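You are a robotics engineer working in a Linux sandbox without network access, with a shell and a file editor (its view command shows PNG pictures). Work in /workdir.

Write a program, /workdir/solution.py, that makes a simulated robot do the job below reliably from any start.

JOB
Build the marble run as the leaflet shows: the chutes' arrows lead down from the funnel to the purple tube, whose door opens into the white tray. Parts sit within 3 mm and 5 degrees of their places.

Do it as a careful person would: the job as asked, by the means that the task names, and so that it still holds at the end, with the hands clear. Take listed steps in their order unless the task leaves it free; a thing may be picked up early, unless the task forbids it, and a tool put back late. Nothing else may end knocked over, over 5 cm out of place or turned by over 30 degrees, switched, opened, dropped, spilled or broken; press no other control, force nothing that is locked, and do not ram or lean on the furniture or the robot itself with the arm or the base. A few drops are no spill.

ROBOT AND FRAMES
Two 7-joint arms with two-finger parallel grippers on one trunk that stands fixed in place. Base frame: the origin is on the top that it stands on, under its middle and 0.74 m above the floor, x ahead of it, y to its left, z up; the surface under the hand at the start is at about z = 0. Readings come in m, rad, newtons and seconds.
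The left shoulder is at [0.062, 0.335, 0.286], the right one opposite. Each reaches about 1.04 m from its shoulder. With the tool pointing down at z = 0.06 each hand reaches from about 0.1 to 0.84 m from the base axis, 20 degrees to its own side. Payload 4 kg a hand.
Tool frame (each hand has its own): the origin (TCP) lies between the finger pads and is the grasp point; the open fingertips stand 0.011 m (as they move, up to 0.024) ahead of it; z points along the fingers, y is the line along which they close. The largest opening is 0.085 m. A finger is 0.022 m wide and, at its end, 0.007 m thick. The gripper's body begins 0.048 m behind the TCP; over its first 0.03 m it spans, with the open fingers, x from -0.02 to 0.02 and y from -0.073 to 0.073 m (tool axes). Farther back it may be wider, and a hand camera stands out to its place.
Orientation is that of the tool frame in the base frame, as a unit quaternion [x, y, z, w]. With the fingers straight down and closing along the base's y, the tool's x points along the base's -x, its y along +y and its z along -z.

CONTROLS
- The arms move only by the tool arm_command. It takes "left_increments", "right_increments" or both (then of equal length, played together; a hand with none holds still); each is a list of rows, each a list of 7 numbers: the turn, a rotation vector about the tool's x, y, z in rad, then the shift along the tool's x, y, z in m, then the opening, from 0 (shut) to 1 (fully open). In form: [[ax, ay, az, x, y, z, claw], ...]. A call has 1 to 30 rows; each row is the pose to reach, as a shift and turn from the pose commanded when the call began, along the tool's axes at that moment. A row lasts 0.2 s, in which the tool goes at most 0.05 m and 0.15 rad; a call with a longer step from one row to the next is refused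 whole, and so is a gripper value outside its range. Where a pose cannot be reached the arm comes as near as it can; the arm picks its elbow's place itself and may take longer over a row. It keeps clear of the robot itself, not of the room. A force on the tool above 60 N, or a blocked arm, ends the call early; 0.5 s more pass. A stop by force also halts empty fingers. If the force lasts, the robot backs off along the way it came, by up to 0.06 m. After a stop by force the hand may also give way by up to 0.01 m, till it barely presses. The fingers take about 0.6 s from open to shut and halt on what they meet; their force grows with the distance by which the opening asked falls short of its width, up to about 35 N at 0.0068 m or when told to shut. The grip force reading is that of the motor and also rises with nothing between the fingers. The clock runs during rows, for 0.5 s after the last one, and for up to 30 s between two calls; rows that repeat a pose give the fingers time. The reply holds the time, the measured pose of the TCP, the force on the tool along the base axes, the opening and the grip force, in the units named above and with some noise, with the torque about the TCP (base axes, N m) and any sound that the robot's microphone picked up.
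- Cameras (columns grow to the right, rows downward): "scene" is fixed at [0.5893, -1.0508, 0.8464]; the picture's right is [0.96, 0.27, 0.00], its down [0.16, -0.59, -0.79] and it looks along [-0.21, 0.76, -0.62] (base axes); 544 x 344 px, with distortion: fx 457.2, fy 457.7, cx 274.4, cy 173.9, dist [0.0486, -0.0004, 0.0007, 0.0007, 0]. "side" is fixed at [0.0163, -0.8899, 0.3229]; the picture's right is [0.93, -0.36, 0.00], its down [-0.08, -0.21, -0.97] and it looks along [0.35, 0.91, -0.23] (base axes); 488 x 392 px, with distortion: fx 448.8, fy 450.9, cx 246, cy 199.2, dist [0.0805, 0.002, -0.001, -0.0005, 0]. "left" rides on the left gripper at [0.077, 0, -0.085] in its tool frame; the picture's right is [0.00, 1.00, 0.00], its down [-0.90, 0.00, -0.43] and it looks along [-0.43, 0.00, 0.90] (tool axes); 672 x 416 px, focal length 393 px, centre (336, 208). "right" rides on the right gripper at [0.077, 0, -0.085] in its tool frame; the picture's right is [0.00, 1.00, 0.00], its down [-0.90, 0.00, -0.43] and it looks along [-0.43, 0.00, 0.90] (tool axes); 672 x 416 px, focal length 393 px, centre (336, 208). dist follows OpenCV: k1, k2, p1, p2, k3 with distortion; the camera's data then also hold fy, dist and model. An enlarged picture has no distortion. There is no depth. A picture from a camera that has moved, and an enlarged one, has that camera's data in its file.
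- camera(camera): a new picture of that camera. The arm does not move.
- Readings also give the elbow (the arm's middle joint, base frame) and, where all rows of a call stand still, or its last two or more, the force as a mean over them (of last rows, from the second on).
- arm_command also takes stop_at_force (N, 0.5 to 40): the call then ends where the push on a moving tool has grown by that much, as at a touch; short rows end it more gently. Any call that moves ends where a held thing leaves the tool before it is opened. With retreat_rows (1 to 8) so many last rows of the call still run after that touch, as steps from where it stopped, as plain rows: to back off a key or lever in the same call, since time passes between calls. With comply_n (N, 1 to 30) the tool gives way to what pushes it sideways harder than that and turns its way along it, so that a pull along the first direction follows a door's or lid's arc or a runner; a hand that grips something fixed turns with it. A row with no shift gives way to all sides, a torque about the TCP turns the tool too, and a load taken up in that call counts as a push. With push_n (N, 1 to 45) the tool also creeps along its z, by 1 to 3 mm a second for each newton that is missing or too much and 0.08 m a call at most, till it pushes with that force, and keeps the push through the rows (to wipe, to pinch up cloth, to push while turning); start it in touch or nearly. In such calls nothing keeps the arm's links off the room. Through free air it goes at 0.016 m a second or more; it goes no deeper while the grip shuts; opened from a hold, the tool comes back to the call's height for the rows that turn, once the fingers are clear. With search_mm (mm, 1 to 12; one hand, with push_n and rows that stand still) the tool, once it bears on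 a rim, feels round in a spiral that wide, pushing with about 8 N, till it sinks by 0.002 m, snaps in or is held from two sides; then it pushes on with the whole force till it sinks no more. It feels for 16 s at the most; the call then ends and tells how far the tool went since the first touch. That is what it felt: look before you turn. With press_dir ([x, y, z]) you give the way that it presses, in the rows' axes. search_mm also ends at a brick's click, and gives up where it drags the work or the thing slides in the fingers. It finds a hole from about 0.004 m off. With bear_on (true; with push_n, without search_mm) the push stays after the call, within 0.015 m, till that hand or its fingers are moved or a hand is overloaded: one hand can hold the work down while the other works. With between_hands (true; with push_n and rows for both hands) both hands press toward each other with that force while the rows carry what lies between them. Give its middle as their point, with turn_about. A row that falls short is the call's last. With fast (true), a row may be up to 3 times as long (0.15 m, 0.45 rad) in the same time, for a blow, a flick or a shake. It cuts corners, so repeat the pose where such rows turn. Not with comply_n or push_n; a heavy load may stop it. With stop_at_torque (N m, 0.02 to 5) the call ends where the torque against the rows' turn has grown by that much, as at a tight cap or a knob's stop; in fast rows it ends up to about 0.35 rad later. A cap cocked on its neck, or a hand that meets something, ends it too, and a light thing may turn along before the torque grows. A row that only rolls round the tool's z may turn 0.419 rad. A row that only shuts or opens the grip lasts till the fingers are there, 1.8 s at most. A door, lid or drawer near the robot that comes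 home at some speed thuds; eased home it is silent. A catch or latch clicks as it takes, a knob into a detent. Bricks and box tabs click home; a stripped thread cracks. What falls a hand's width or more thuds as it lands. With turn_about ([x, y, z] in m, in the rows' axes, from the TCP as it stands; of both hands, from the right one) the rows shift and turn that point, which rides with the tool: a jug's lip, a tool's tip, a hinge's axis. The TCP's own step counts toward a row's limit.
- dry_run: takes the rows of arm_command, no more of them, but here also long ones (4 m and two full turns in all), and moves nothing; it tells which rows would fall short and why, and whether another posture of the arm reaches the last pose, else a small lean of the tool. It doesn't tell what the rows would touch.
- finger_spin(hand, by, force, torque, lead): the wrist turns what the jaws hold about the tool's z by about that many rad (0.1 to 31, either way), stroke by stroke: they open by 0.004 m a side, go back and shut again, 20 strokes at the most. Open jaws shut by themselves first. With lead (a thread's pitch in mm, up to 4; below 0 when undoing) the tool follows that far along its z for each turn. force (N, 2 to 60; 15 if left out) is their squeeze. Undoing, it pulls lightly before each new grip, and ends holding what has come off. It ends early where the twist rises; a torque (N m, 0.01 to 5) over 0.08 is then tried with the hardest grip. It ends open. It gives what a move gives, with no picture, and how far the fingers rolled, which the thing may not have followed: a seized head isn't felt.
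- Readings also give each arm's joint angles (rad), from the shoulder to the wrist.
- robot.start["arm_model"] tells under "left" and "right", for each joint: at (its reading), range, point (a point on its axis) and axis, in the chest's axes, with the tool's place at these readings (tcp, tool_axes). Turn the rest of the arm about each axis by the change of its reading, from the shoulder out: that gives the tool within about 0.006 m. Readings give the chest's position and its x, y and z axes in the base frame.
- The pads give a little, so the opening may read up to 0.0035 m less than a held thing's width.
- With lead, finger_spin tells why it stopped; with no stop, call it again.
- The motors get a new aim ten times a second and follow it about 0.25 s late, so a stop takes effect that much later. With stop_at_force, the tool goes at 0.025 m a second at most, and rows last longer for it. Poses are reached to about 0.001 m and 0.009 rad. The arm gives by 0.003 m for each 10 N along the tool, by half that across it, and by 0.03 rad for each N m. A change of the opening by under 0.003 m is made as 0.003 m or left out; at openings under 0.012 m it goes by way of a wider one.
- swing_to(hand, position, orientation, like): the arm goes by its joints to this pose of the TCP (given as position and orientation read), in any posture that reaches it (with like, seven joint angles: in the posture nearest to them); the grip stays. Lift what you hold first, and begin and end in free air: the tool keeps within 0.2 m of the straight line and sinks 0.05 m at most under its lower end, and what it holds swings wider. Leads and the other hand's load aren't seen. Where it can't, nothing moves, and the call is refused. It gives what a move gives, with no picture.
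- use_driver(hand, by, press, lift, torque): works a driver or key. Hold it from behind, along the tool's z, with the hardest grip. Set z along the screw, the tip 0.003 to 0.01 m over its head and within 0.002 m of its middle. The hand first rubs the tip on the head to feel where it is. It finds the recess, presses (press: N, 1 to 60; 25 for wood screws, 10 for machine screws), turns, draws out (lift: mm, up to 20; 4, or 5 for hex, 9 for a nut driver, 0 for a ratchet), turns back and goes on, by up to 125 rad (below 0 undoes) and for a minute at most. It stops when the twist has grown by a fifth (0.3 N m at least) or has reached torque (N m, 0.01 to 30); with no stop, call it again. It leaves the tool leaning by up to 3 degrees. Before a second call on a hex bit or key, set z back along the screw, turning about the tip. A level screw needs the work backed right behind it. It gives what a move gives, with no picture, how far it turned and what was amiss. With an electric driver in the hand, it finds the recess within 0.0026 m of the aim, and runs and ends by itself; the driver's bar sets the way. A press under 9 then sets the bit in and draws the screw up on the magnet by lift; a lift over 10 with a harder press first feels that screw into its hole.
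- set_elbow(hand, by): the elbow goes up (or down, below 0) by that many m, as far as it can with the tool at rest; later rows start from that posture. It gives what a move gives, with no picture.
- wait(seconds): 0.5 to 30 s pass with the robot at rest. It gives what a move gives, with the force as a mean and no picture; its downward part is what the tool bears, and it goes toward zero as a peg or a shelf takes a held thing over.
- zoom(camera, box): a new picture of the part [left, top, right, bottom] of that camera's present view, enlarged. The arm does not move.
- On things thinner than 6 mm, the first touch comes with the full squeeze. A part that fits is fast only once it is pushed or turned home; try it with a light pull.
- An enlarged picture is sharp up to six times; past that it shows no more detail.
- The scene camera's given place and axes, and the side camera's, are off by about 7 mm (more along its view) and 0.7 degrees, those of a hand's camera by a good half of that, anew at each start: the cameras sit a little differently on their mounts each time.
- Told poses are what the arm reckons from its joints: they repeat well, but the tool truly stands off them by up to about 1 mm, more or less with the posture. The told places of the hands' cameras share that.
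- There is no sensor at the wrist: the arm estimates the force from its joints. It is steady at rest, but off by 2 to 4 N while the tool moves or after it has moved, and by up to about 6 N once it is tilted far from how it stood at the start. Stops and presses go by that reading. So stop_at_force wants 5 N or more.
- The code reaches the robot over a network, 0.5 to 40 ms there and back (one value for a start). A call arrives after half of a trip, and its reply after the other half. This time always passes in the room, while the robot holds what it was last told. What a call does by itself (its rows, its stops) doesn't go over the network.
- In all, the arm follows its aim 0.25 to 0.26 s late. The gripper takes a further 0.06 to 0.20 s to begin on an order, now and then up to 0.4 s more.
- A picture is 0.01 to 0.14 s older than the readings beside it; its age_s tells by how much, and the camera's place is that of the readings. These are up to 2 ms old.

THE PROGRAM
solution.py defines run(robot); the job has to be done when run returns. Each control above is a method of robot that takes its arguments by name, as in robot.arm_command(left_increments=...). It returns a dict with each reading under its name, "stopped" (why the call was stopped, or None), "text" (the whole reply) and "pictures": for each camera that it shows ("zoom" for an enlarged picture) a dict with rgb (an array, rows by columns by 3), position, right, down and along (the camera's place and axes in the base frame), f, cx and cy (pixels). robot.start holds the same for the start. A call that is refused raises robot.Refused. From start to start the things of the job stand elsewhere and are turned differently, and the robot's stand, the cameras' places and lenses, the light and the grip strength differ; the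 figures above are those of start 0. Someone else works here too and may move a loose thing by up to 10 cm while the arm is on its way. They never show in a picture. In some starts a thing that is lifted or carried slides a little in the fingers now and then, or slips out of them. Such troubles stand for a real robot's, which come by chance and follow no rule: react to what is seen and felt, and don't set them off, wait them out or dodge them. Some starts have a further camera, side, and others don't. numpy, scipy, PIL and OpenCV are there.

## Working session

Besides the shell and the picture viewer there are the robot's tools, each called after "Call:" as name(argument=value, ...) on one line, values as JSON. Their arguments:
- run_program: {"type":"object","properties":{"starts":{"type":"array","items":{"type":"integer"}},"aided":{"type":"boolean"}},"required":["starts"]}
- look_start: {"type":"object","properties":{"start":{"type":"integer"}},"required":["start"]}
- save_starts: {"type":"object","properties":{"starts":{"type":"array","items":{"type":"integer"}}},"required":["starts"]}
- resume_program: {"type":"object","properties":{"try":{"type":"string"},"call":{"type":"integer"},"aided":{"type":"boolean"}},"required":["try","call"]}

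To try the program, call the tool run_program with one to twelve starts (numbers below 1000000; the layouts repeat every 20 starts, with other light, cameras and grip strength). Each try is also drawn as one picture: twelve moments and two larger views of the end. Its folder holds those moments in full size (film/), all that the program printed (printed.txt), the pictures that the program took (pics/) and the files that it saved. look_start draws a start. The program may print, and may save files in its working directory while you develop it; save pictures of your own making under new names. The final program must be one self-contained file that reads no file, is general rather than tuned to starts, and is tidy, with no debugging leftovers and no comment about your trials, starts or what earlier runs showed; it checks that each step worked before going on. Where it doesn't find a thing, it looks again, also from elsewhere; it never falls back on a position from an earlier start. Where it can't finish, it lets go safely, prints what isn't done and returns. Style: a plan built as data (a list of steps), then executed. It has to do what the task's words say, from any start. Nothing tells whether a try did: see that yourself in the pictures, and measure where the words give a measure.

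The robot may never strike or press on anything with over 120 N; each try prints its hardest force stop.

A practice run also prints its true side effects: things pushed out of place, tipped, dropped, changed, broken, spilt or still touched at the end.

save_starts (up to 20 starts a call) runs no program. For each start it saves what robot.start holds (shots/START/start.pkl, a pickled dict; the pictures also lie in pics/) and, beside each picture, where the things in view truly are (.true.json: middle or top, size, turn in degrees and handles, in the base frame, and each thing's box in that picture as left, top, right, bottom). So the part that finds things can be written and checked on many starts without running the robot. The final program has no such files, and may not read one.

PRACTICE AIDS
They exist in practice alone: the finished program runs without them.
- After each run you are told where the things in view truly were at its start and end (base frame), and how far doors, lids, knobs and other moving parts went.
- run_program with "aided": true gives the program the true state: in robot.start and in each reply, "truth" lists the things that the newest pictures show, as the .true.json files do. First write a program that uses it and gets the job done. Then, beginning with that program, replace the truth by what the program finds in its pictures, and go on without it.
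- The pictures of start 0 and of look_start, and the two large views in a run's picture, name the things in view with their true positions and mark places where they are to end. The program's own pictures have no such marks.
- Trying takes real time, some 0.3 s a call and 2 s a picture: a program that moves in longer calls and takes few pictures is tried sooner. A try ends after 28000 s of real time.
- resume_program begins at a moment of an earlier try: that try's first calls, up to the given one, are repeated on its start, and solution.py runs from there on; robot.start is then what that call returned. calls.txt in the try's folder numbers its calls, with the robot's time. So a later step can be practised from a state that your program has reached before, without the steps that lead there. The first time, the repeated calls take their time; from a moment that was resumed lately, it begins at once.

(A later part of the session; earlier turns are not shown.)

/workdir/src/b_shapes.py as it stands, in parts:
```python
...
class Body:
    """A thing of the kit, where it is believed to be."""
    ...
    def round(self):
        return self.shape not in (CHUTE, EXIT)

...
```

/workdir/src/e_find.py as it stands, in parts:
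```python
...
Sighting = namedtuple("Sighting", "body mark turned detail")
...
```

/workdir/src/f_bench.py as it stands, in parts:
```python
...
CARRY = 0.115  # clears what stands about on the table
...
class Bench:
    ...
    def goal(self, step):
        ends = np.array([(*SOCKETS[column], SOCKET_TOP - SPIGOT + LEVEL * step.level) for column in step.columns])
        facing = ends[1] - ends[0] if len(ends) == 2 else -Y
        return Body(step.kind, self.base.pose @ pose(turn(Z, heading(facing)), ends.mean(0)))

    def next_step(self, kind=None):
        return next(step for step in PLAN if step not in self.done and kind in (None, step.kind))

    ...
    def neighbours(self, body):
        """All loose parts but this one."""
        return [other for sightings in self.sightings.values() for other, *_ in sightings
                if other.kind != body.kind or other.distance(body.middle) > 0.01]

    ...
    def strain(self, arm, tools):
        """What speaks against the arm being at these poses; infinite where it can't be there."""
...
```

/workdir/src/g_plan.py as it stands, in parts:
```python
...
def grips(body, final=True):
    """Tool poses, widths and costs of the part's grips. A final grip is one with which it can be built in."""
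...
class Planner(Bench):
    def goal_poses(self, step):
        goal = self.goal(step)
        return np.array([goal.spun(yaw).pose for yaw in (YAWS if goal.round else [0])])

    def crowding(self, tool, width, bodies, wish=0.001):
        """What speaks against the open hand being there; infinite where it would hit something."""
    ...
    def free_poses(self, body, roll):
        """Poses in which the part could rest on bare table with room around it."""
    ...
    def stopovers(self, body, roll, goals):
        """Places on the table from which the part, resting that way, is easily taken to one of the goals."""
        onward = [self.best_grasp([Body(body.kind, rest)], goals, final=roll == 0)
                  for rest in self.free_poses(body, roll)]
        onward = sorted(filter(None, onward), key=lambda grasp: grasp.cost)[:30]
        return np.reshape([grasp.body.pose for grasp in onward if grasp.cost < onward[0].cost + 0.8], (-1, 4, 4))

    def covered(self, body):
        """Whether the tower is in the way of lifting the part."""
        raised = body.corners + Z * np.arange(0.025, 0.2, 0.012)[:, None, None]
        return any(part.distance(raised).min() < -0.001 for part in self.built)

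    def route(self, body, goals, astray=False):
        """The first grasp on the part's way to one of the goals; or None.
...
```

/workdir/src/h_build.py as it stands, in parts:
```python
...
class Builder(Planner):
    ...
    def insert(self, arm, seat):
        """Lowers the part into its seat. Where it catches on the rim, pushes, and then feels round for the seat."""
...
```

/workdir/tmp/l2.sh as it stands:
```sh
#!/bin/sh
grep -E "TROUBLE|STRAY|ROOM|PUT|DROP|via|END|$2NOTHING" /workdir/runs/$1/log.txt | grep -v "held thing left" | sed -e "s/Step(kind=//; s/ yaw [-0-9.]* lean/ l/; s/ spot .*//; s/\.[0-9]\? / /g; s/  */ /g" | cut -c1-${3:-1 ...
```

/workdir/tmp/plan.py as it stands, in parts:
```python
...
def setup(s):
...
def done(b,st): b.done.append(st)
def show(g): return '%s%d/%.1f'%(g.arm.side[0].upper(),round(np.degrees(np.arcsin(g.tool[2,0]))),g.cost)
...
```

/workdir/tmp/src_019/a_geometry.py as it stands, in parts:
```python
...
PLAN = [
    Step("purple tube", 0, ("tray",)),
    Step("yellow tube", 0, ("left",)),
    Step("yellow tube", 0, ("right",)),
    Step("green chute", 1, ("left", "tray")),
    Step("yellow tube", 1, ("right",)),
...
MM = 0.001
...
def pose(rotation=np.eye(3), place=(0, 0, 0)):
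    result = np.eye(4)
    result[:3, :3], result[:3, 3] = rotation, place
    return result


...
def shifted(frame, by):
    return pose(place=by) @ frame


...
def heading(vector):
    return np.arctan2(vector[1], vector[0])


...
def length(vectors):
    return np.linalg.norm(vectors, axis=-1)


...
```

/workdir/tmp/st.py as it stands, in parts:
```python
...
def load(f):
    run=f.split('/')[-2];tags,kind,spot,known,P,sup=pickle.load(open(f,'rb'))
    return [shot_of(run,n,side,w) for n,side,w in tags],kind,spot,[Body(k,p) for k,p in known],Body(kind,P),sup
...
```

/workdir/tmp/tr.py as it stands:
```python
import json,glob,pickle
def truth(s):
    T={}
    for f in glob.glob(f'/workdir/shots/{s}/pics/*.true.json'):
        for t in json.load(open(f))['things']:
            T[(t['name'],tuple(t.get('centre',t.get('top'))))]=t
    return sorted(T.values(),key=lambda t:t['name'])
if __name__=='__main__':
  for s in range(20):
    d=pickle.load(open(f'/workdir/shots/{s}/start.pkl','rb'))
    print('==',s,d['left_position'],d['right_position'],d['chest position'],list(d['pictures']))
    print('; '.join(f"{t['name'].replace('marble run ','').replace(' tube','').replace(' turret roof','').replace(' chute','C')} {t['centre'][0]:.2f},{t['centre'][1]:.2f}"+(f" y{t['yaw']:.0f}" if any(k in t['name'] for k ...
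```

```bash
cd /workdir && sh tmp/l2.sh 021_start125 "=====|" 130 | awk '!(/=====/ && last==$0){print} {last=$0}' | head -150
```

```text
[50 91] ===== 'purple tube', level=0, columns=('tray',))
[91 201] ===== 'yellow tube', level=0, columns=('left',))
[114 232] ===== 'yellow tube', level=0, columns=('right',))
[135 262] ===== 'green chute', level=1, columns=('left', 'tray'))
[161 305] ===== 'yellow tube', level=1, columns=('right',))
[184 346] ===== 'blue chute', level=2, columns=('right', 'left'))
[200 378] DROP blue chute [0.2868, 0.3646, 0.1497]
[203 386] ===== 'blue chute', level=2, columns=('right', 'left'))
[218 408] DROP blue chute [0.3551, 0.1405, 0.1661]
[226 427] TROUBLE advance the blue chute does not sit in its place
[228 430] ===== 'blue chute', level=2, columns=('right', 'left'))
[253 484] STRAY blue chute [369 214 108.8] l 4 0.88
[253 484] ROOM blue chute [369 214 108.8] l 4.1
[264 531] PUT yellow tube [ 335 -151 22 ] l 0 tilt -0
[264 531] ROOM blue chute [369 214 108.8] l 4.1
[278 567] PUT green chute [ 431 -194 22 ] l 0 tilt 12
[278 567] ROOM blue chute [369 214 108.8] l 4.1
[292 595] PUT yellow tube [339 6 22 ] l 0 tilt 0
[292 595] ROOM blue chute [369 214 108.8] l 4.1
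[292 595] TROUBLE make_room no hand can take the yellow tube off the tower
[294 602] ===== 'yellow tube', level=0, columns=('left',))
[321 658] STRAY yellow tube [358 198 40.1] l 1 0.95
[324 667] pick left cost 0.58 yaw 124 tilt 0 via w 36 tip [ 0 -0 16.]
[333 684] PUT yellow tube [ 239 -129 22 ] l 0 tilt -1
[333 684] ===== 'yellow tube', level=0, columns=('left',))
[347 702] DROP yellow tube [0.3633, 0.1379, 0.1535]
[350 709] ===== 'yellow tube', level=0, columns=('left',))
[379 773] STRAY yellow tube [374 3 18.3] l 90 0.89
[383 792] pick left cost 7.07 yaw 30 tilt -36 via w 44 tip [ 7 -10 22.]
[395 816] PUT yellow tube [ 253 -191 18 ] l 90 tilt 36
[395 816] ===== 'yellow tube', level=0, columns=('left',))
[404 840] pick right cost 3.05 yaw 122 tilt -45 via w 36 tip [-0 -7 20.]
[415 862] PUT yellow tube [ 263 -108 22 ] l 0 tilt 45
[415 862] ===== 'yellow tube', level=0, columns=('left',))
[436 892] ===== 'yellow tube', level=0, columns=('right',))
[460 926] ===== 'green chute', level=1, columns=('left', 'tray'))
[489 978] ===== 'yellow tube', level=1, columns=('right',))
[511 1009] ===== 'blue chute', level=2, columns=('right', 'left'))
[514 1017] TROUBLE inspect the blue chute is not plain to see where it was
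[516 1020] ===== 'blue chute', level=2, columns=('right', 'left'))
[541 1079] STRAY blue chute [369 215 108.8] l 4 0.93
[541 1079] ROOM blue chute [369 215 108.8] l 4.1
[553 1128] PUT yellow tube [ 193 -103 22 ] l 0 tilt -1
[553 1128] ROOM blue chute [369 215 108.8] l 4.1
[567 1162] PUT green chute [ 431 -194 22 ] l 0 tilt 12
[567 1162] ROOM blue chute [369 215 108.8] l 4.1
[581 1189] PUT yellow tube [339 6 22 ] l 0 tilt -0
[581 1189] ROOM blue chute [369 215 108.8] l 4.1
[581 1189] TROUBLE make_room no hand can take the yellow tube off the tower
[583 1196] ===== 'yellow tube', level=0, columns=('left',))
[609 1252] STRAY yellow tube [358 198 40.1] l 1 0.94
[612 1265] pick left cost 0.58 yaw 118 tilt 0 via w 36 tip [ 0 -0 16.]
[621 1282] PUT yellow tube [ 209 -196 22 ] l 0 tilt -0
[621 1282] ===== 'yellow tube', level=0, columns=('left',))
[634 1299] DROP yellow tube [0.3673, 0.0971, 0.1532]
[637 1306] ===== 'yellow tube', level=0, columns=('left',))
[666 1369] STRAY yellow tube [446 29 18.1] l 90 0.92
[666 1369] ROOM yellow tube [446 29 18.1] l 90.5
[666 1369] TROUBLE make_room no hand can take the yellow tube where it is
[668 1389] ===== 'yellow tube', level=0, columns=('left',))
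[674 1412] pick left cost 0.89 yaw -122 tilt 0 via w 36 tip [ 0 -14 30.]
[684 1430] PUT yellow tube [ 197 -244 18 ] l 90 tilt -1
[684 1430] ===== 'yellow tube', level=0, columns=('left',))
[691 1448] pick left cost 2.52 yaw -134 tilt 45 via w 36 tip [-0 -7 20.]
[703 1472] PUT yellow tube [ 242 -180 22 ] l 0 tilt -45
[703 1472] ===== 'yellow tube', level=0, columns=('left',))
[727 1510] ===== 'yellow tube', level=0, columns=('right',))
[750 1540] ===== 'green chute', level=1, columns=('left', 'tray'))
[776 1585] ===== 'yellow tube', level=1, columns=('right',))
[789 1600] DROP yellow tube [0.3627, 0.0092, 0.1551]
[792 1607] ===== 'yellow tube', level=1, columns=('right',))
[822 1674] STRAY yellow tube [ 431 -231 17.9] l 91 0.89
[825 1698] pick right cost 3.64 yaw 147 tilt 24 via w 44 tip [ 7 -10 22.]
[837 1718] PUT yellow tube [ 405 -167 18 ] l 90 tilt -33
[837 1718] ===== 'yellow tube', level=1, columns=('right',))
[843 1744] pick left cost 3.01 yaw 174 tilt -45 via w 36 tip [ 0 -7 20.]
[854 1767] PUT yellow tube [442 13 22 ] l 0 tilt 45
[854 1767] ===== 'yellow tube', level=1, columns=('right',))
[875 1795] ===== 'blue chute', level=2, columns=('right', 'left'))
[878 1799] TROUBLE inspect the blue chute is not plain to see where it was
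[880 1807] ===== 'blue chute', level=2, columns=('right', 'left'))
[905 1862] STRAY blue chute [373 205 108.9] l 4 0.92
[905 1862] ROOM blue chute [373 205 108.9] l 4.2
[912 1900] DROP yellow tube [0.3513, -0.0961, 0.1544]
[914 1907] ===== 'yellow tube', level=1, columns=('right',))
[943 1972] STRAY yellow tube [423 4 18.1] l 90 0.91
[947 1995] pick left cost 2.89 yaw -71 tilt 0 via w 44 tip [-8 -9 22.]
[959 2017] PUT yellow tube [ 341 -164 18 ] l 90 tilt 43
[959 2017] ===== 'yellow tube', level=1, columns=('right',))
[965 2047] pick right cost 2.55 yaw -14 tilt -36 via w 36 tip [-0 -9 22.]
[977 2066] PUT yellow tube [ 413 -168 22 ] l 0 tilt 54
[977 2066] ===== 'yellow tube', level=1, columns=('right',))
[999 2104] ===== 'blue chute', level=2, columns=('right', 'left'))
[1002 2111] TROUBLE inspect the blue chute is not plain to see where it was
[1004 2116] ===== 'blue chute', level=2, columns=('right', 'left'))
[1031 2176] STRAY blue chute [373 205 108.9] l 4 0.92
[1031 2176] ROOM blue chute [373 205 108.9] l 4.1
[1043 2225] PUT yellow tube [ 335 -151 22 ] l 0 tilt -1
[1043 2225] ROOM blue chute [373 205 108.9] l 4.1
[1052 2247] DROP green chute [0.3824, 0.0753, 0.1514]
[1054 2252] ===== 'green chute', level=1, columns=('left', 'tray'))
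[1082 2320] STRAY green chute [357 124 31 ] l 89 0.75
[1082 2320] ROOM green chute [357 124 31 ] l 89.9
[1093 2368] PUT yellow tube [ 193 -183 22 ] l 0 tilt -1
[1098 2384] pick right cost 4.50 yaw 86 tilt 12 via w 29 tip [55 -9 -4.]
[1110 2404] PUT green chute [ 444 -174 18 ] l 90 tilt 15
[1110 2404] ===== 'yellow tube', level=0, columns=('right',))
[1133 2437] ===== 'green chute', level=1, columns=('left', 'tray'))
[1139 2453] pick right cost 3.30 yaw 158 tilt -36 via w 36 tip [-55 -7 42.]
[1151 2479] PUT green chute [ 397 -120 22 ] l 0 tilt 53
[1151 2479] ===== 'green chute', level=1, columns=('left', 'tray'))
[1173 2518] DROP green chute [0.3089, 0.173, 0.1281]
[1183 2541] TROUBLE advance the green chute does not sit in its place
[1185 2544] ===== 'green chute', level=1, columns=('left', 'tray'))
[1211 2607] STRAY green chute [306 180 76.5] l 129 0.36
[1224 2653] STRAY green chute [307 178 78.8] l 64 0.80
[1229 2691] pick right cost 3.19 yaw 117 tilt -12 via w 36 tip [55 -7 42.]
[1241 2714] PUT green chute [ 413 -168 22 ] l 0 tilt 52
[1241 2714] ===== 'green chute', level=1, columns=('left', 'tray'))
[1285 2788] PUT green chute [ 414 -144 22 ] l 0 tilt 0
[1301 2814] PUT purple tube [313 -28 22 ] l 0 tilt -0
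[1301 2814] TROUBLE advance the door did not face the tray
[1303 2817] ===== 'purple tube', level=0, columns=('tray',))
[1318 2834] DROP purple tube [0.2612, 0.1459, 0.0682]
[1344 2880] PUT purple tube [313 -28 22 ] l 0 tilt -0
[1344 2880] TROUBLE advance the door did not face the tray
[1346 2883] ===== 'purple tube', level=0, columns=('tray',))
[1360 2899] DROP purple tube [0.3012, 0.0447, 0.1542]
[1363 2905] ===== 'purple tube', level=0, columns=('tray',))
[1391 2968] STRAY purple tube [228 17 17.7] l 90 0.82
[1391 2968] ROOM purple tube [228 17 17.7] l 90.5
[1393 2992] pick right cost 1.31 yaw 120 tilt 0 via w 36 tip [ 0 0 10.]
[1402 3008] PUT pink roof [320 -3 19 ] l 0 tilt -0
[1406 3021] pick left cost 4.83 yaw -136 tilt -36 via w 36 tip [ 6 6 22.]
[1420 3044] PUT purple tube [290 -79 22 ] l 0 tilt 54
[1420 3044] ===== 'purple tube', level=0, columns=('tray',))
[1440 3072] DROP purple tube [0.2622, 0.1446, 0.0686]
[1440 3077] TROUBLE insert the purple tube left the fingers over its seat
[1449 3093] TROUBLE advance the purple tube does not sit in its place
[1451 3096] ===== 'purple tube', level=0, columns=('tray',))
[1478 3159] STRAY purple tube [347 162 34 ] l 90 0.85
[1478 3159] ROOM purple tube [347 162 34 ] l 90.5
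[1481 3175] TROUBLE make_room the yellow tube is no longer where it was
[1483 3178] ===== 'purple tube', level=0, columns=('tray',))
[1485 3181] ROOM purple tube [346 162 32 ] l 90.0
[1492 3200] DROP yellow tube [0.2904, -0.0839, 0.0939]
[1494 3206] ===== 'purple tube', level=0, columns=('tray',))
[1499 3220] pick right cost 11.95 yaw 156 tilt 45 via w 36 tip [-0 2 32.]
[1511 3245] PUT purple tube [ 277 -143 22 ] l 0 tilt -45
[1511 3245] ===== 'purple tube', level=0, columns=('tray',))
```

```bash
cd /workdir && cat tmp/fake.py; cat tmp/fl.py; cat tmp/ih.py | head -50; cat tmp/dv.py | head -60
```

```text
"""crude stand-in robot: kinematic, painter's renderer. usage: fake.py START [name=value..]"""
import sys,os,pickle,glob
sys.path.insert(0,'/workdir/tmp')
S=int(sys.argv[1]);OPT=dict(a.split('=') for a in sys.argv[2:])
D='/workdir/tmp/fk%s'%OPT.get('d',S);os.makedirs(D,exist_ok=True);os.chdir(D)
exec(compile(open('/workdir/solution.py').read(),'/workdir/solution.py','exec'))
from tr import truth
KIND={'marble run base':'wooden base','purple exit tube':'purple tube','pink turret roof':'pink roof'}
RGB=dict(yellow=(230,195,30),orange=(235,110,30),red=(210,40,40),pink=(235,130,180),purple=(130,70,190),blue=(50,100,220),teal=(30,170,165),green=(50,170,70),wooden=(205,165,110))
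def mesh(shape):
    F=[];n=28
    def ring(prof,ax,flip):
        for (z0,r0),(z1,r1) in zip(prof,prof[1:]):
            k=max(1,int(np.hypot(z1-z0,r1-r0)/.007))
            for j in range(k):
                a=circle(max(r0+(r1-r0)*j/k,0),z0+(z1-z0)*j/k,n)+ax;b=circle(max(r0+(r1-r0)*(j+1)/k,0),z0+(z1-z0)*(j+1)/k,n)+ax
                F.extend(np.stack([a,np.roll(a,-1,0),np.roll(b,-1,0),b],1))
    for ax in shape.axes: ring([*shape.outer,*shape.inner[::-1],shape.outer[0]],ax,0)
    F[:]=[f for f in F if not any(((f.mean(0)>l)&(f.mean(0)<h)).all() for l,h in shape.doors)]
    boxes=shape.boxes if shape is not CHUTE else np.array([[(-42,-13,12.5),(42,13,14.2)],[(-42,-13,14.2),(42,-10.5,29.5)],[(-42,10.5,14.2),(42,13,29.5)]])*MM
    for l,h in boxes:
        for a in range(3):
            b,c=(a+1)%3,(a+2)%3;cell=.004 if shape is CHUTE else .012
            u=np.linspace(l[b],h[b],2+int((h[b]-l[b])/cell));v=np.linspace(l[c],h[c],2+int((h[c]-l[c])/cell))
            for w,sg in((l[a],-1),(h[a],1)):
                for i in range(len(u)-1):
                    for j in range(len(v)-1):
                        q=np.zeros((4,3));q[:,a]=w;q[:,b]=u[[i,i+1,i+1,i]];q[:,c]=v[[j,j,j+1,j+1]]
                        if shape is CHUTE: q[:,2]+=SLOPE*q[:,0]
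                        F.append(q[::sg])
    W=[0]*len(F)
    if shape is CHUTE:
        for q in([(-28.3,-2.6),(3.9,-2.6),(3.9,2.6),(-28.3,2.6)],[(3.9,-8.2),(28.3,0),(28.3,0),(3.9,8.2)]):
            x,y=np.array(q).T*MM
            F+=[np.c_[x,y,.0143+SLOPE*x],np.c_[x,0*x-.0131,.0205+SLOPE*x+y],np.c_[x,0*x+.0131,.0205+SLOPE*x-y]];W+=[1]*3
    return np.array(F),np.array(W)
MESH={s:mesh(s) for s in(TUBE,EXIT,CHUTE,ROOF,FUNNEL,BASE)}
class Fake:
    class Refused(Exception): pass
    def __init__(s):
        s.start=pickle.load(open(f'/workdir/shots/{S}/start.pkl','rb'));s.things=[];s.t=0;s.dice=np.random.default_rng(int(OPT.get('seed',S)));s.leaf=(.66,.1)
        for t in truth(S%20):
            k=KIND.get(t['name'],t['name'])
            if k.split()[-1] in SHAPES: s.things.append(Body(k,pose(turn(Z,np.radians(t['yaw'])),[*t['centre'][:2],0])))
            if 'leaflet' in k: s.leaf=t['centre']
        s.base=next(b for b in s.things if b.form=='base')
        s.pose={h:pose(Rotation.from_quat(s.start[h+'_orientation']).as_matrix(),s.start[h+'_position']) for h in('left','right')};s.w=dict(left=.085,right=.085);s.held={}
        s.arm={h:Arm(s,h) for h in s.pose};s.placed=0
    def reply(s,**k):
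        o=dict(pictures={},text='',stopped=None,clock=s.t)
        for h,p in s.pose.items(): o.update({h+'_position':p[:3,3].copy(),h+'_orientation':Rotation.from_matrix(p[:3,:3]).as_quat(),h+'_joint angles':s.arm[h].posture(p),h+'_gripper_width':s.w[h],h+'_force':[0,0,0]})
        return {**o,**k}
    def settle(s,b):
        rest=[o for o in s.things if o is not b];loc=inverse(s.base.pose)@b.pose;ends=apply(loc,b.shape.axes);near=[BASE.axes[length((BASE.axes-e)[:,:2]).argmin()] for e in ends]
        if b.lean<.2 and length((ends-near)[:,:2]).max()<.003:
            p=apply(s.base.pose,near[0]);z=max([.018]+[o.pose[2,3]+.036 for o in rest if o.form!='base' and length((apply(o.pose,o.shape.axes)-p)[:,:2]).min()<.004])
            if b.pose[2,3]-z<.012 or s.dice.random()<.4:
                yaw=heading(near[-1]-near[0]) if b.form=='chute' else heading(loc[:,0]);s.placed+=1
                if b.shape is EXIT and OPT.pop('door',0): yaw+=.12
                b.pose=s.base.pose@pose(turn(Z,yaw),np.mean(near,0)+Z*z)
                if s.placed==int(OPT.get('twist',0)): e=next(o for o in s.things if o.shape is EXIT);e.pose=e.spun(.12).pose
                return
        if b.corners[:,2].min()<.006:
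            roll=min(RESTS[b.form],key=lambda r:abs(abs(r)-b.lean));ax=unit(np.cross(Z,b.pose[:3,2]));b.pose=about(b.middle,turn(ax,abs(roll)-b.lean))@b.pose;b.pose[2,3]-=b.corners[:,2].min();return
        for _ in range(3000):
            c=apply(s.base.pose,(0,.02,0)) if s.dice.random()<float(OPT.get('near',.7)) else b.middle*(1,1,0)
            if 'at' in OPT: c=apply(s.base.pose,eval(OPT['at']))
            p=c+np.r_[s.dice.normal(0,float(OPT.get('sd',.06)),2),0];n=resting(b.kind,s.dice.choice(RESTS[b.form]),s.dice.uniform(0,6.3),p*(1,1,0))
            if s.dice.random()<.3: n=displaced(n,np.r_[0,0,0,s.dice.normal(0,.2,3)]);n.pose[2,3]-=n.corners[:,2].min()
            for _ in range(30):
                if s.base.shape.solid(apply(inverse(s.base.pose),n.corners)).any(): n.pose[2,3]+=.001
            if n.corners[:,2].min()<.016 and all(min(o.distance(n.corners).min(),n.distance(o.corners).min())>0 for o in rest if o is not s.base): break
        b.pose=n.pose;print('   fell',b.kind,(b.middle/MM).round(1),'lean %.0f'%np.degrees(b.lean),'on base',(apply(inverse(s.base.pose),b.middle)/MM).round())
    def arm_command(s,**k):
        h='left' if 'left_increments' in k else 'right';p0=s.pose[h];hits=set()
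        if s.placed==int(OPT.get('shove',-1)) and s.held: OPT['shove']=-1;c=shifted(about(s.base.middle,turn(Z,.15)),(.01,.015,0));[setattr(o,'pose',c@o.pose) for o in s.things if(o is s.base or o.pose[2,3]>.01) and o is not s.held[h][0]]
        for r in k[h+'_increments']:
            s.t+=.2;p=s.pose[h]=p0@pose(turn(r[:3],1),r[3:6]);w=r[6]*.085
            if h in s.held:
                b,rel=s.held[h];b.pose=p@rel
                if w>s.w[h]: del s.held[h];s.settle(b);s.w[h]=w
            else:
                tip=fingertip(w);pts=grid(np.linspace(-.011,.011,8),np.arange(-s.w[h]/2,s.w[h]/2,.0002),np.linspace(tip-.038,tip,20)).reshape(-1,3);s.w[h]=w
                for b in s.things:
                    if b is s.base or length(b.middle-p[:3,3])>.1: continue
                    y=pts[b.shape.solid(apply(inverse(b.pose)@p,pts),0),1]
                    if len(y) and np.ptp(y)>w: s.w[h]=np.ptp(y);s.held[h]=(b,shifted(inverse(p)@b.pose,-Y*(y.min()+y.max())/2));break
            P=apply(p,gripper_points(round(s.w[h]+.002,3)));mine=s.held.get(h,[None])[0]
            for b in s.things:
                if b is not mine and length(b.middle-p[:3,3])<.3:
                    if b.shape.solid(apply(inverse(b.pose),P)).any(): hits.add('hand-'+b.kind)
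                    if mine and b.shape.solid(apply(inverse(b.pose),mine.corners),-.0013).sum()>12: hits.add('load-'+b.kind)
            if P[:,2].min()<0: hits.add('table')
        if hits: print('   HIT',hits,'t',round(s.t))
        return s.reply()
    def swing_to(s,hand,position,orientation,like): s.pose[hand]=pose(Rotation.from_quat(orientation).as_matrix(),position);return s.reply()
    def set_elbow(s,**k): return s.reply()
    def render(s,h,box=(0,0,672,416)):
        cam=s.pose[h]@CAMERA;k=672/(box[2]-box[0]);f=393*k;c=(np.array([336,208])-box[:2])*k;im=np.empty((832,1344,3),np.uint8);im[:]=(125,150,129);Q=[];C=[];K=[]
        x,y=s.leaf[:2];leaf=apply(inverse(cam),[(x-.08,y-.2,0),(x-.08,y+.2,0),(x+.07,y+.2,.2),(x+.07,y-.2,.2)])
        if leaf[:,2].min()>.01: cv2.fillConvexPoly(im,((c+f*leaf[:,:2]/leaf[:,2:])*2).astype(np.int32),(230,230,230))
        for b in s.things:
            F,W=MESH[b.shape];F=apply(b.pose,F);n=unit(np.cross(F[:,2]-F[:,0],F[:,3]-F[:,1]));v=cam[:3,3]-F.mean(1);L=apply(inverse(cam),F)
            px=(c+f*L[...,:2]/np.maximum(L[...,2:],.01))*2;ok=((n*v).sum(1)>0)&(L[...,2].min(1)>.01)&(px.max(1)>0).all(1)&(px.min(1)<(1344,832)).all(1)
            col=np.where(W[:,None],(235,235,235),RGB[b.colour])*(.5+.12*(b is s.base)*(F[...,2].min(1)>.02)+.35*np.maximum(n@(.3,.2,.93),0)+.15*(n*unit(v)).sum(1))[:,None]
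            Q+=list((px[ok]*8-4).round().astype(np.int32));C+=col[ok].tolist();K+=list((length(v)-.012*W+(F[...,2].max(1)<.0141)*(b is s.base)*.015)[ok])
        for i in np.argsort(K)[::-1]: cv2.fillConvexPoly(im,Q[i],C[i],shift=3)
        return dict(rgb=cv2.resize(im,(672,416),interpolation=cv2.INTER_AREA),position=cam[:3,3],right=cam[:3,0],down=cam[:3,1],along=cam[:3,2],f=f,cx=c[0],cy=c[1])
    def camera(s,camera): p=s.render(camera);cv2.imwrite('last.png',p['rgb'][...,::-1]);return s.reply(pictures={camera:p})
    def zoom(s,camera,box): p=s.render(camera,box);cv2.imwrite('lastz.png',p['rgb'][...,::-1]);return s.reply(pictures={'zoom':p})
if '_INJ' in globals(): _INJ['p']=float(OPT.get('p',0));_INJ['dice']=np.random.default_rng(int(OPT.get('seed',S)))
R=Fake();run(R)
print('END',[(b.kind[:3],*(apply(inverse(R.base.pose),b.middle)/MM).round().astype(int).tolist()) for b in R.things if b is not R.base])
from plan import *
import dv
def one(s,setup=setup,steps=PLAN):
    b=setup(s);out=[];tag=['']
    def move(arm,*T,**k):
        T=np.array([arm.pose,*T]);o=b.other(arm);P=gripper_points(arm.width)
        if arm.load: P=np.vstack([P,apply(arm.load.pose,arm.load.shape.corners)])
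        sw=np.array([apply(t,P) for t in T]);lw=arm.leeway(T).min()
        g=b.surroundings(sw).min()
        oh=length(sw[::2,::9,None]-apply(o.pose,gripper_points(WIDEST))[::9]).min()
        if lw<.02 or g<.015 or oh<.05:
            J=arm.posture(T);j=np.minimum(J-JOINT_LOW,JOINT_HIGH-J).min(0).argmin()+1
            out.append('\n   %s %s lw %.2f(q%d) gap %.3f other %.2f'%(tag[0],arm.side,lw,j,g,oh))
        arm.pose=T[-1];arm.joints=arm.posture(arm.pose)
    Arm.move=move;Arm.raise_elbow=lambda a:None
    for st in steps:
        goals=b.goal_poses(st)
        for _ in range(5):
            body,a,yaw=b.choose(st.kind,goals);a,v=b.lookout(a,body.middle,yaw);tag[0]=st.kind+' look';a.width=.05;b.travel(a,v)
            g=b.route(body,goals);b.forget(body)
            if g is None: out.append('**FAIL**');break
            a=g.arm
            if g.final: tag[0]=st.kind+' measure';h=sorted(hovers(b.best_goal(g)@inverse(body.pose)@g.tool),key=lambda v:length((v-a.pose)[:3,3]));b.travel(a,h[0]);a.move(h[1])
            tag[0]=st.kind+' approach';b.approach(g);a.pose=g.tool;a.load=body.moved(inverse(g.tool));a.load_width=a.width=g.width;a.move(shifted(g.tool,Z*.06))
            q=b.best_goal(g);t=q@inverse(a.load.pose);tag[0]=st.kind+' carry'
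            if g.cost>2.6 or not g.final: out.append(st.kind[0]+show(g)+('' if g.final else '>%d'%round(np.degrees(np.arcsin(t[2,0])))))
            if g.final:
                b.travel(a,shifted(t,Z*.04));a.load=None;break
            b.travel(a,shifted(t,Z*.055));a.load=None;b.sightings[st.kind].insert(0,Sighting(Body(st.kind,q),1,True,1))
        done(b,st)
    return '%d '%s+' '.join(out)
if __name__=='__main__':
    for l in Pool(2).map(one,[int(a) for a in sys.argv[1:]] or range(20)): print(l)
from dv import *
@functools.lru_cache
def picmap(run):
    ns=[int(l.split()[0]) for l in open(f'/workdir/runs/{run}/calls.txt') if l.split()[3] in('zoom','camera')]
    fs=sorted((f.split('/')[-1] for f in glob.glob(f'/workdir/runs/{run}/pics/*.png') if '/000_' not in f),key=lambda f:int(f.split('_')[0]))
    assert len(ns)==len(fs),(run,len(ns),len(fs));return dict(zip(ns,fs))
def shot_of(run,n,side,opening): return rshot(run,picmap(run)[n],opening,side)
def nominal(kind,tilt,flip=0):
    b=Body(kind,np.eye(4));tools,_,_=grips(b);i=int(np.argmin(abs(np.degrees(TILTS)-tilt)))+flip*len(TILTS)
    return b.moved(inverse(tools[i]))
def episodes(run):
    """per pick: dict(kind, side, tilt, yaw, body, look=[n..], held=[n..])"""
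    out=[];insp=None
    for l in open(f'/workdir/runs/{run}/log.txt'):
        if l[0]!='[': continue
        n=int(l[1:].split()[0])
        m=re.search(r"inspect (\w+) .*-> \('(\w+ \w+) \[(.*?)\] yaw (\S+) lean (\S+)'",l)
        if m: insp=(n,m)
        m=re.search(r'pick (\w+) cost \S+ yaw (\S+) tilt (\S+)',l)
        if m and insp:
            i=insp[1];p=np.array(i[3].split(),float)*MM
            out.append(dict(run=run,kind=i[2],side=m[1],iside=i[1],yaw=float(m[2]),tilt=float(m[3]),lean=float(i[5]),byaw=float(i[4]),place=(*p[:2],0),look=[insp[0],n],held=[],w=0));insp=None
            out[-1]['flip']=int(np.cos(np.radians(float(m[2])-float(i[4])))>0)
        elif m: out.append(dict(kind='none none',held=[],w=0))
        if 'picked w' in l: out[-1]['w']=float(l.split()[-1])
        if '  load ' in l: out[-1]['held'].append(n)
    return out
RUNS=[r.split('/')[-1] for r in sorted(glob.glob('/workdir/runs/*')) if int(r.split('/')[-1][:3]) >=12]
if __name__=='__main__':
    ims=[]
    E=[e for r in RUNS for e in episodes(r) if 'chute' in e['kind'] and abs(e['w']-.026)<.002];print(len(E))
    for e in E: print(e['run'],e['kind'],e['side'],e['tilt'],e['flip'],e['look'],e['held'])
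import glob,json,sys,time,pickle
sys.path.insert(0,'/workdir/tmp')
for _f in sorted(glob.glob('/workdir/src/[a-y]_*.py')): exec(compile(open(_f).read(),_f,'exec'))
from tr import truth
np.set_printoptions(precision=2,suppress=True,linewidth=170)
def pic(f):
    c=json.load(open(f[:-3]+'json'));c['rgb']=cv2.imread(f)[...,::-1];return c
KIND={'marble run base':'wooden base','purple exit tube':'purple tube','pink turret roof':'pink roof'}
def tbodies(s):
    out=[]
    for t in truth(s%20):
        k=KIND.get(t['name'],t['name'])
        if k.split()[-1] in SHAPES: out.append(Body(k,pose(turn(Z,np.radians(t['yaw'])),[*t['centre'][:2],0])))
    return out
def draw(shot,bodies,others=(),up=2,crop=True,size=400):
    im=cv2.resize(np.clip(shot.rgb[...,::-1]*1.3,0,255).astype(np.uint8),None,fx=up,fy=up,interpolation=cv2.INTER_CUBIC);al=[]
    for b in bodies:
        _,px,_=visible_edges(shot,b,others);al.append(px)
        for p in (px+.5)*up-.5: cv2.circle(im,tuple((p*8).round().astype(int)),6,(255,255,255) if b.form!='base' else (0,0,255),-1,cv2.LINE_AA,3)
    if crop and al and len(np.vstack(al)):
        px=np.vstack(al)*up;c=(px.min(0)+px.max(0))/2;h=int((px.max(0)-px.min(0)).max()*1.15)+10
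        im=cv2.getRectSubPix(im,(h,h),tuple(map(float,c)))
    if crop: im=cv2.resize(im,(size,size),interpolation=cv2.INTER_AREA)
    return im
def sheet(ims,cols,out='/workdir/tmp/a.png'):
    ims=list(ims)
    while len(ims)%cols: ims.append(ims[0]*0)
    cv2.imwrite(out,np.vstack([np.hstack(ims[i:i+cols]) for i in range(0,len(ims),cols)]))
import re
def runinfo(run):
    L=open(f'/workdir/runs/{run}/log.txt').read();M={};G={}
    for side,a,b in re.findall(r'cal (\w+) \[(.*?)\] \[(.*?)\]',L):
        M[side]=pose(turn(np.array(b.split(),float)*1e-3,1),np.array(a.split(),float)*MM)
        G[side]=balance(pic(sorted(glob.glob(f'/workdir/runs/{run}/pics/*{side}.png'))[1]))
    return M,G
def rshot(run,name,opening=.052,side=None):
    M,G=runinfo(run);side=side or name.split('_')[1].split('.')[0]
    return Shot(pic(f'/workdir/runs/{run}/pics/{name}'+('' if name.endswith('png') else '.png')),M[side],G[side],opening)
```

```bash
cd /workdir && cat > tmp/rt.py <<'E'
import sys;sys.path.insert(0,'/workdir/tmp')
from plan import *
def scene(f):
    run=f.split('/')[-2];s=int(run.split('start')[1])%20
    tags,kind,spot,known,P,sup=pickle.load(open(f,'rb'));b=setup(s);known=[Body(k,p) for k,p in known];b.base=known[0]
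    b.sightings={k:[] for k in b.sightings}
    for x in known[1:]:
        st=[t for t in PLAN if t.kind==x.kind and length(b.goal(t).middle-x.middle)<.002]
        if st: b.done.append(st[0])
        else: b.sightings[x.kind].append(Sighting(x,1,True,1))
    body=Body(kind,P);b.sightings[kind].insert(0,Sighting(body,.75,True,1));return b,body,sup
if __name__=='__main__':
    from st import files
    for f in sum((files(a) for a in sys.argv[1:]),[]):
        b,body,sup=scene(f)
        if sup<.5: continue
        t=time.time();goals=b.goal_poses(b.next_step(body.kind));g=b.route(body,goals,True)
        print(f[14:],body.kind,(body.middle/MM).round(),'l%.0f'%np.degrees(body.lean),'covered',b.covered(body),g and show(g),g and 'to lean %.0f'%np.degrees(Body(body.kind,g.goals[0]).lean),'%.0fs'%(time.time()-t))
E
python3 tmp/rt.py "021_start125/stray_253" "021_start125/stray_666" "021_start125/stray_1391" "021_start125/stray_1478" "021_start125/stray_1566" "021_start125/stray_379"; sh tmp/l2.sh 021_start125 "=====|" 130 | tail -22; grep -A14 "cal left" runs/021_start125/log.txt | cut -c1-200
```

```text
021_start125/stray_253.pkl blue chute [370. 214. 109.] l4 covered False None None 4s
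021_start125/stray_666.pkl yellow tube [447.  29.  18.] l90 covered False None None 7s
021_start125/stray_1391.pkl purple tube [228.  18.  18.] l90 covered False R-36/6.3 to lean 90 5s
021_start125/stray_1478.pkl purple tube [347. 162.  34.] l91 covered False None None 5s
021_start125/stray_1566.pkl purple tube [197.  41.  18.] l93 covered False R0/5.7 to lean 90 6s
021_start125/stray_379.pkl yellow tube [374.   4.  18.] l90 covered False None None 8s
[1580 3393] ===== 'purple tube', level=0, columns=('tray',))
[1584 3402] ROOM purple tube [287 310 18 ] l 90.0
[1584 3402] TROUBLE make_room no hand can take the purple tube where it is
[1586 3412] ===== 'purple tube', level=0, columns=('tray',))
[1588 3413] ROOM purple tube [287 310 18 ] l 90.0
[1588 3413] TROUBLE make_room no hand can take the purple tube where it is
[1590 3421] ===== 'purple tube', level=0, columns=('tray',))
[1592 3422] ROOM purple tube [287 310 18 ] l 90.0
[1592 3422] TROUBLE make_room no hand can take the purple tube where it is
[1594 3432] ===== 'purple tube', level=0, columns=('tray',))
[1596 3433] ROOM purple tube [288 309 18 ] l 90.0
[1596 3433] TROUBLE make_room no hand can take the purple tube where it is
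[1598 3442] ===== 'purple tube', level=0, columns=('tray',))
[1600 3443] ROOM purple tube [288 310 18 ] l 90.0
[1600 3443] TROUBLE make_room no hand can take the purple tube where it is
[1602 3452] ===== 'purple tube', level=0, columns=('tray',))
[1604 3453] ROOM purple tube [287 310 18 ] l 90.0
[1604 3453] TROUBLE make_room no hand can take the purple tube where it is
[1606 3462] ===== 'purple tube', level=0, columns=('tray',))
[1608 3464] ROOM purple tube [287 309 18 ] l 90.0
[1608 3464] TROUBLE make_room no hand can take the purple tube where it is
[1612 3476] END real 3316 cpu 1003 pics 445
[50 91] cal left [-2.06  0.44  1.57] [-3.06  4.9   3.46] wooden base [286.8 146.9  13. ] yaw -92.2 lean 0.0 [np.float64(0.6800000000000013), np.float64(0.74)]
[50 91]    purple tube [ 250.  -161.7   22. ] yaw 0.0 lean 0.0 0.83 False
[50 91]    yellow tube [307.7  18.6  22. ] yaw 0.0 lean 0.0 0.92 True
[50 91]    yellow tube [115.6   8.5  22. ] yaw 0.0 lean 0.0 0.92 True
[50 91]    yellow tube [202.6 -86.7  22. ] yaw 0.0 lean 0.0 0.90 True
[50 91]    yellow tube [210.7 291.3  22. ] yaw 0.0 lean 0.0 0.89 True
[50 91]    yellow tube [ 469.1 -198.4   22. ] yaw 0.0 lean 0.0 0.89 True
[50 91]    green chute [312.2 386.6  22. ] yaw -102.0 lean 0.0 0.90 True
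[50 91]    blue chute [168.1 409.7  22. ] yaw -105.3 lean 0.0 0.91 True
[50 91]    orange chute [393.5 359.7  22. ] yaw 99.9 lean 0.0 0.89 True
[50 91]    pink roof [375.2 -58.   19. ] yaw 0.0 lean 0.0 0.95 True
[50 91]    pink roof [246.1 -12.6  19. ] yaw 0.0 lean 0.0 0.90 True
[50 91]    red chute [ 91.7 132.9  22. ] yaw -89.0 lean 0.0 0.82 True
[50 91]    teal funnel [  93.8 -220.8   19. ] yaw 0.0 lean 0.0 0.88 True
[50 91] ===== Step(kind='purple tube', level=0, columns=('tray',))
```

```bash
cd /workdir && cat > tmp/why.py <<'E'
from rt import *
def why(b,body):
    goals=b.goal_poses(b.next_step(body.kind))
    print(body.kind,(body.middle/MM).round(),'axis heading %.0f'%np.degrees(heading(body.pose[:,2])),'depth',b.depths.min())
    for arm in b.arms:
        tools,w,c=grips(body,False);st=b.strain(arm,np.array([tools,shifted(tools,Z*CARRY)])).max(0)
        cr=np.array([b.crowding(t,x,b.neighbours(body),.015) for t,x in zip(tools,w)])
        ok=np.isfinite(st+cr)
        print(' ',arm.side,len(tools),'strain ok',np.isfinite(st).sum(),'crowd ok',np.isfinite(cr).sum(),'both',[(round(np.degrees(heading(t[:,0]))),round(np.degrees(np.arcsin(t[2,0]))),round(x/MM)) for t,x in zip(tools[ok],w[ok])][:40])
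    for roll in (0,np.pi/2):
        fp=b.free_poses(body,roll);goals=b.stopovers(body,roll,goals);print('  roll',roll,len(fp),len(goals),[(*(g[:2,3]*100).round().astype(int).tolist(),round(np.degrees(heading(g[:,0])))) for g in goals][:30])
if __name__=='__main__':
    for n in sys.argv[1:]:
        b,body,_=scene('/workdir/runs/%s.pkl'%n);why(b,body)
E
python3 tmp/why.py 021_start125/stray_253 021_start125/stray_666 021_start125/stray_379 021_start125/stray_1478
```

```text
blue chute [370. 214. 109.] axis heading -101 depth 0.49
  left 132 strain ok 105 crowd ok 104 both [(-102, 0, 26), (-102, 0, 26), (-102, 0, 26), (-102, 12, 26), (-102, 12, 26), (-102, 12, 26), (-102, -12, 26), (-102, -12, 26), (-102, -12, 26), (-102, 24, 26), (-102, 24, 26), (-102, 24, 26), (-102, 24, 26), (-102, -24, 26), (-102, -24, 26), (-102, -24, 26), (-102, 36, 26), (-102, 36, 26), (-102, 36, 26), (-102, -36, 26), (-102, -36, 26), (-102, -36, 26), (-102, 45, 26), (-102, 45, 26), (-102, 45, 26), (-102, -45, 26), (-102, -45, 26), (-102, 54, 26), (-102, 54, 26), (-102, 54, 26), (-102, 62, 26), (-102, 62, 26), (-102, 62, 26), (78, 0, 26), (78, 0, 26), (78, 0, 26), (78, 12, 26), (78, 12, 26), (78, 12, 26), (78, -12, 26)]
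  right 132 strain ok 52 crowd ok 104 both [(-102, 0, 26), (-102, 0, 26), (-102, 0, 26), (-102, -12, 26), (-102, -12, 26), (-102, -12, 26), (-102, -24, 26), (-102, -24, 26), (-102, -24, 26), (-102, -36, 26), (-102, -36, 26), (-102, -36, 26), (78, 0, 26), (78, 0, 26), (78, 0, 26), (78, 12, 26), (78, 12, 26), (78, 12, 26), (78, 24, 26), (78, 24, 26), (78, 24, 26), (78, 36, 26), (78, 36, 26), (78, 36, 26), (-12, 0, 36), (-12, 12, 36), (-12, -12, 36), (-12, 24, 36), (-12, -24, 36), (-12, 36, 36), (-12, -36, 36), (-12, 45, 36), (168, 0, 36), (168, 12, 36), (168, -12, 36), (168, 24, 36), (168, -24, 36), (168, 36, 36), (168, -36, 36), (168, -45, 36)]
  roll 0 80 0 []
  roll 1.5707963267948966 80 0 []
yellow tube [447.  29.  18.] axis heading 58 depth 0.49
  left 110 strain ok 77 crowd ok 43 both [(-122, 0, 36), (-122, 0, 36), (-122, 0, 36), (-122, 0, 36), (-122, 12, 36), (-122, -12, 36), (-122, -12, 36), (-122, -12, 36), (-122, -12, 36), (-122, -24, 36), (-122, -24, 36), (-122, -24, 36), (-122, -24, 36), (58, 0, 36), (58, 0, 36), (58, 0, 36), (58, 0, 36), (58, 12, 36), (58, 12, 36), (58, 12, 36), (58, 12, 36), (58, -12, 36), (58, 24, 36), (58, 24, 36), (58, 24, 36), (58, 24, 36), (58, 36, 36), (58, 36, 36), (58, 36, 36), (58, 36, 36), (58, 45, 36), (58, 45, 36), (58, 45, 36), (58, 45, 36), (-32, 0, 44), (-32, 12, 44), (148, -12, 44)]
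  right 110 strain ok 48 crowd ok 43 both [(-122, 0, 36), (-122, 0, 36), (-122, 0, 36), (-122, 0, 36), (-122, 12, 36), (-122, -12, 36), (-122, -12, 36), (-122, -12, 36), (-122, -12, 36), (58, 0, 36), (58, 0, 36), (58, 0, 36), (58, 0, 36), (58, 12, 36), (58, 12, 36), (58, 12, 36), (58, 12, 36), (58, -12, 36), (-32, 0, 44), (-32, 12, 44), (-32, 24, 44), (-32, 36, 44), (-32, 45, 44), (148, 0, 44), (148, 12, 44), (148, -12, 44), (148, -24, 44)]
  roll 0 80 30 [(45, -8, 6), (45, -6, 88), (44, 0, -46), (44, 0, 19), (43, 2, 93), (44, 1, 126), (43, 2, -162), (44, 5, 91), (41, 1, -129), (44, 7, 26), (30, -5, 38), (30, -6, -121), (42, 1, -34), (29, -8, -165), (30, -9, -69), (28, -9, -55), (27, -8, -100), (28, -9, 84), (26, -11, 22), (26, 30, 133), (32, 32, -104), (28, 29, 131), (32, 31, -57), (32, 34, -98), (32, 33, -128), (32, 32, 88), (31, 36, 69), (26, 30, 46), (31, 30, -130), (23, 31, -16)]
  roll 1.5707963267948966 80 8 [(26, 40, 36), (30, 28, 179), (20, 31, 57), (19, 32, 52), (26, 34, -169), (17, 36, 23), (24, 33, -16), (26, 36, -164)]
yellow tube [374.   4.  18.] axis heading -60 depth 0.49
  left 110 strain ok 55 crowd ok 9 both [(-150, 0, 44), (-150, 12, 44), (-150, -12, 44), (-150, 24, 44), (-150, 36, 44), (30, 0, 44), (30, 12, 44), (30, -12, 44), (30, -24, 44)]
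  right 110 strain ok 98 crowd ok 9 both [(-150, 0, 44), (-150, 12, 44), (-150, -12, 44), (-150, 24, 44), (-150, 36, 44), (30, 0, 44), (30, 12, 44), (30, -12, 44), (30, -24, 44)]
  roll 0 80 30 [(43, 2, 93), (44, 0, 19), (44, 0, -46), (43, 2, -162), (44, 0, 111), (42, 1, -34), (41, 1, -129), (29, -8, -165), (30, -9, -69), (28, -9, -55), (19, -6, -85), (27, -8, -100), (20, -7, -90), (19, -6, 152), (19, -7, -120), (21, -8, 179), (28, -9, 84), (20, -8, 20), (22, -9, -31), (16, -7, 18), (18, -8, 109), (20, -10, 22), (22, -10, -52), (15, -8, -113), (26, -11, 22), (18, -9, 120), (19, -10, 141), (22, -12, -36), (26, -12, 105), (25, -11, -80)]
  roll 1.5707963267948966 80 12 [(27, 39, -149), (28, 28, -2), (20, -11, -31), (30, 28, 179), (27, 34, 156), (12, -9, -101), (27, 35, -15), (18, -8, -65), (30, 34, -128), (18, -15, -45), (16, -16, 122), (26, -16, -153)]
purple tube [347. 162.  34.] axis heading -25 depth 0.49
  left 110 strain ok 40 crowd ok 13 both [(-115, 0, 44), (-115, 12, 44), (-115, -12, 44), (-115, 24, 44), (-115, -24, 44), (-115, 36, 44), (-115, -36, 44), (65, 0, 44), (65, 12, 44), (65, -12, 44), (65, 24, 44), (65, -24, 44), (65, 36, 44)]
  right 110 strain ok 66 crowd ok 13 both [(65, 0, 44), (65, 12, 44), (65, -12, 44), (65, -24, 44)]
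  roll 0 80 30 [(44, 1, 126), (24, 1, 176), (24, 1, -71), (22, 2, -74), (22, 1, -74), (23, -1, 168), (43, 2, -162), (43, 2, 93), (24, -2, -159), (21, 0, -132), (29, -8, -165), (22, -1, -170), (32, -8, -71), (26, -5, -149), (20, 0, -111), (27, -6, -110), (28, -8, -127), (25, -6, -94), (23, 0, -35), (27, -8, -100), (30, -9, -69), (32, -8, -39), (44, 5, 91), (31, -7, 93), (25, -4, -49), (22, -1, 118), (25, -2, -27), (28, -9, -55), (27, -12, -115), (24, -3, -27)]
  roll 1.5707963267948966 80 11 [(30, 28, 179), (16, 31, -91), (28, 28, -2), (23, 30, -11), (19, 31, -20), (28, 29, 9), (25, 32, 8), (22, 32, 0), (19, 32, 52), (24, 33, -16), (20, 31, 57)]
```

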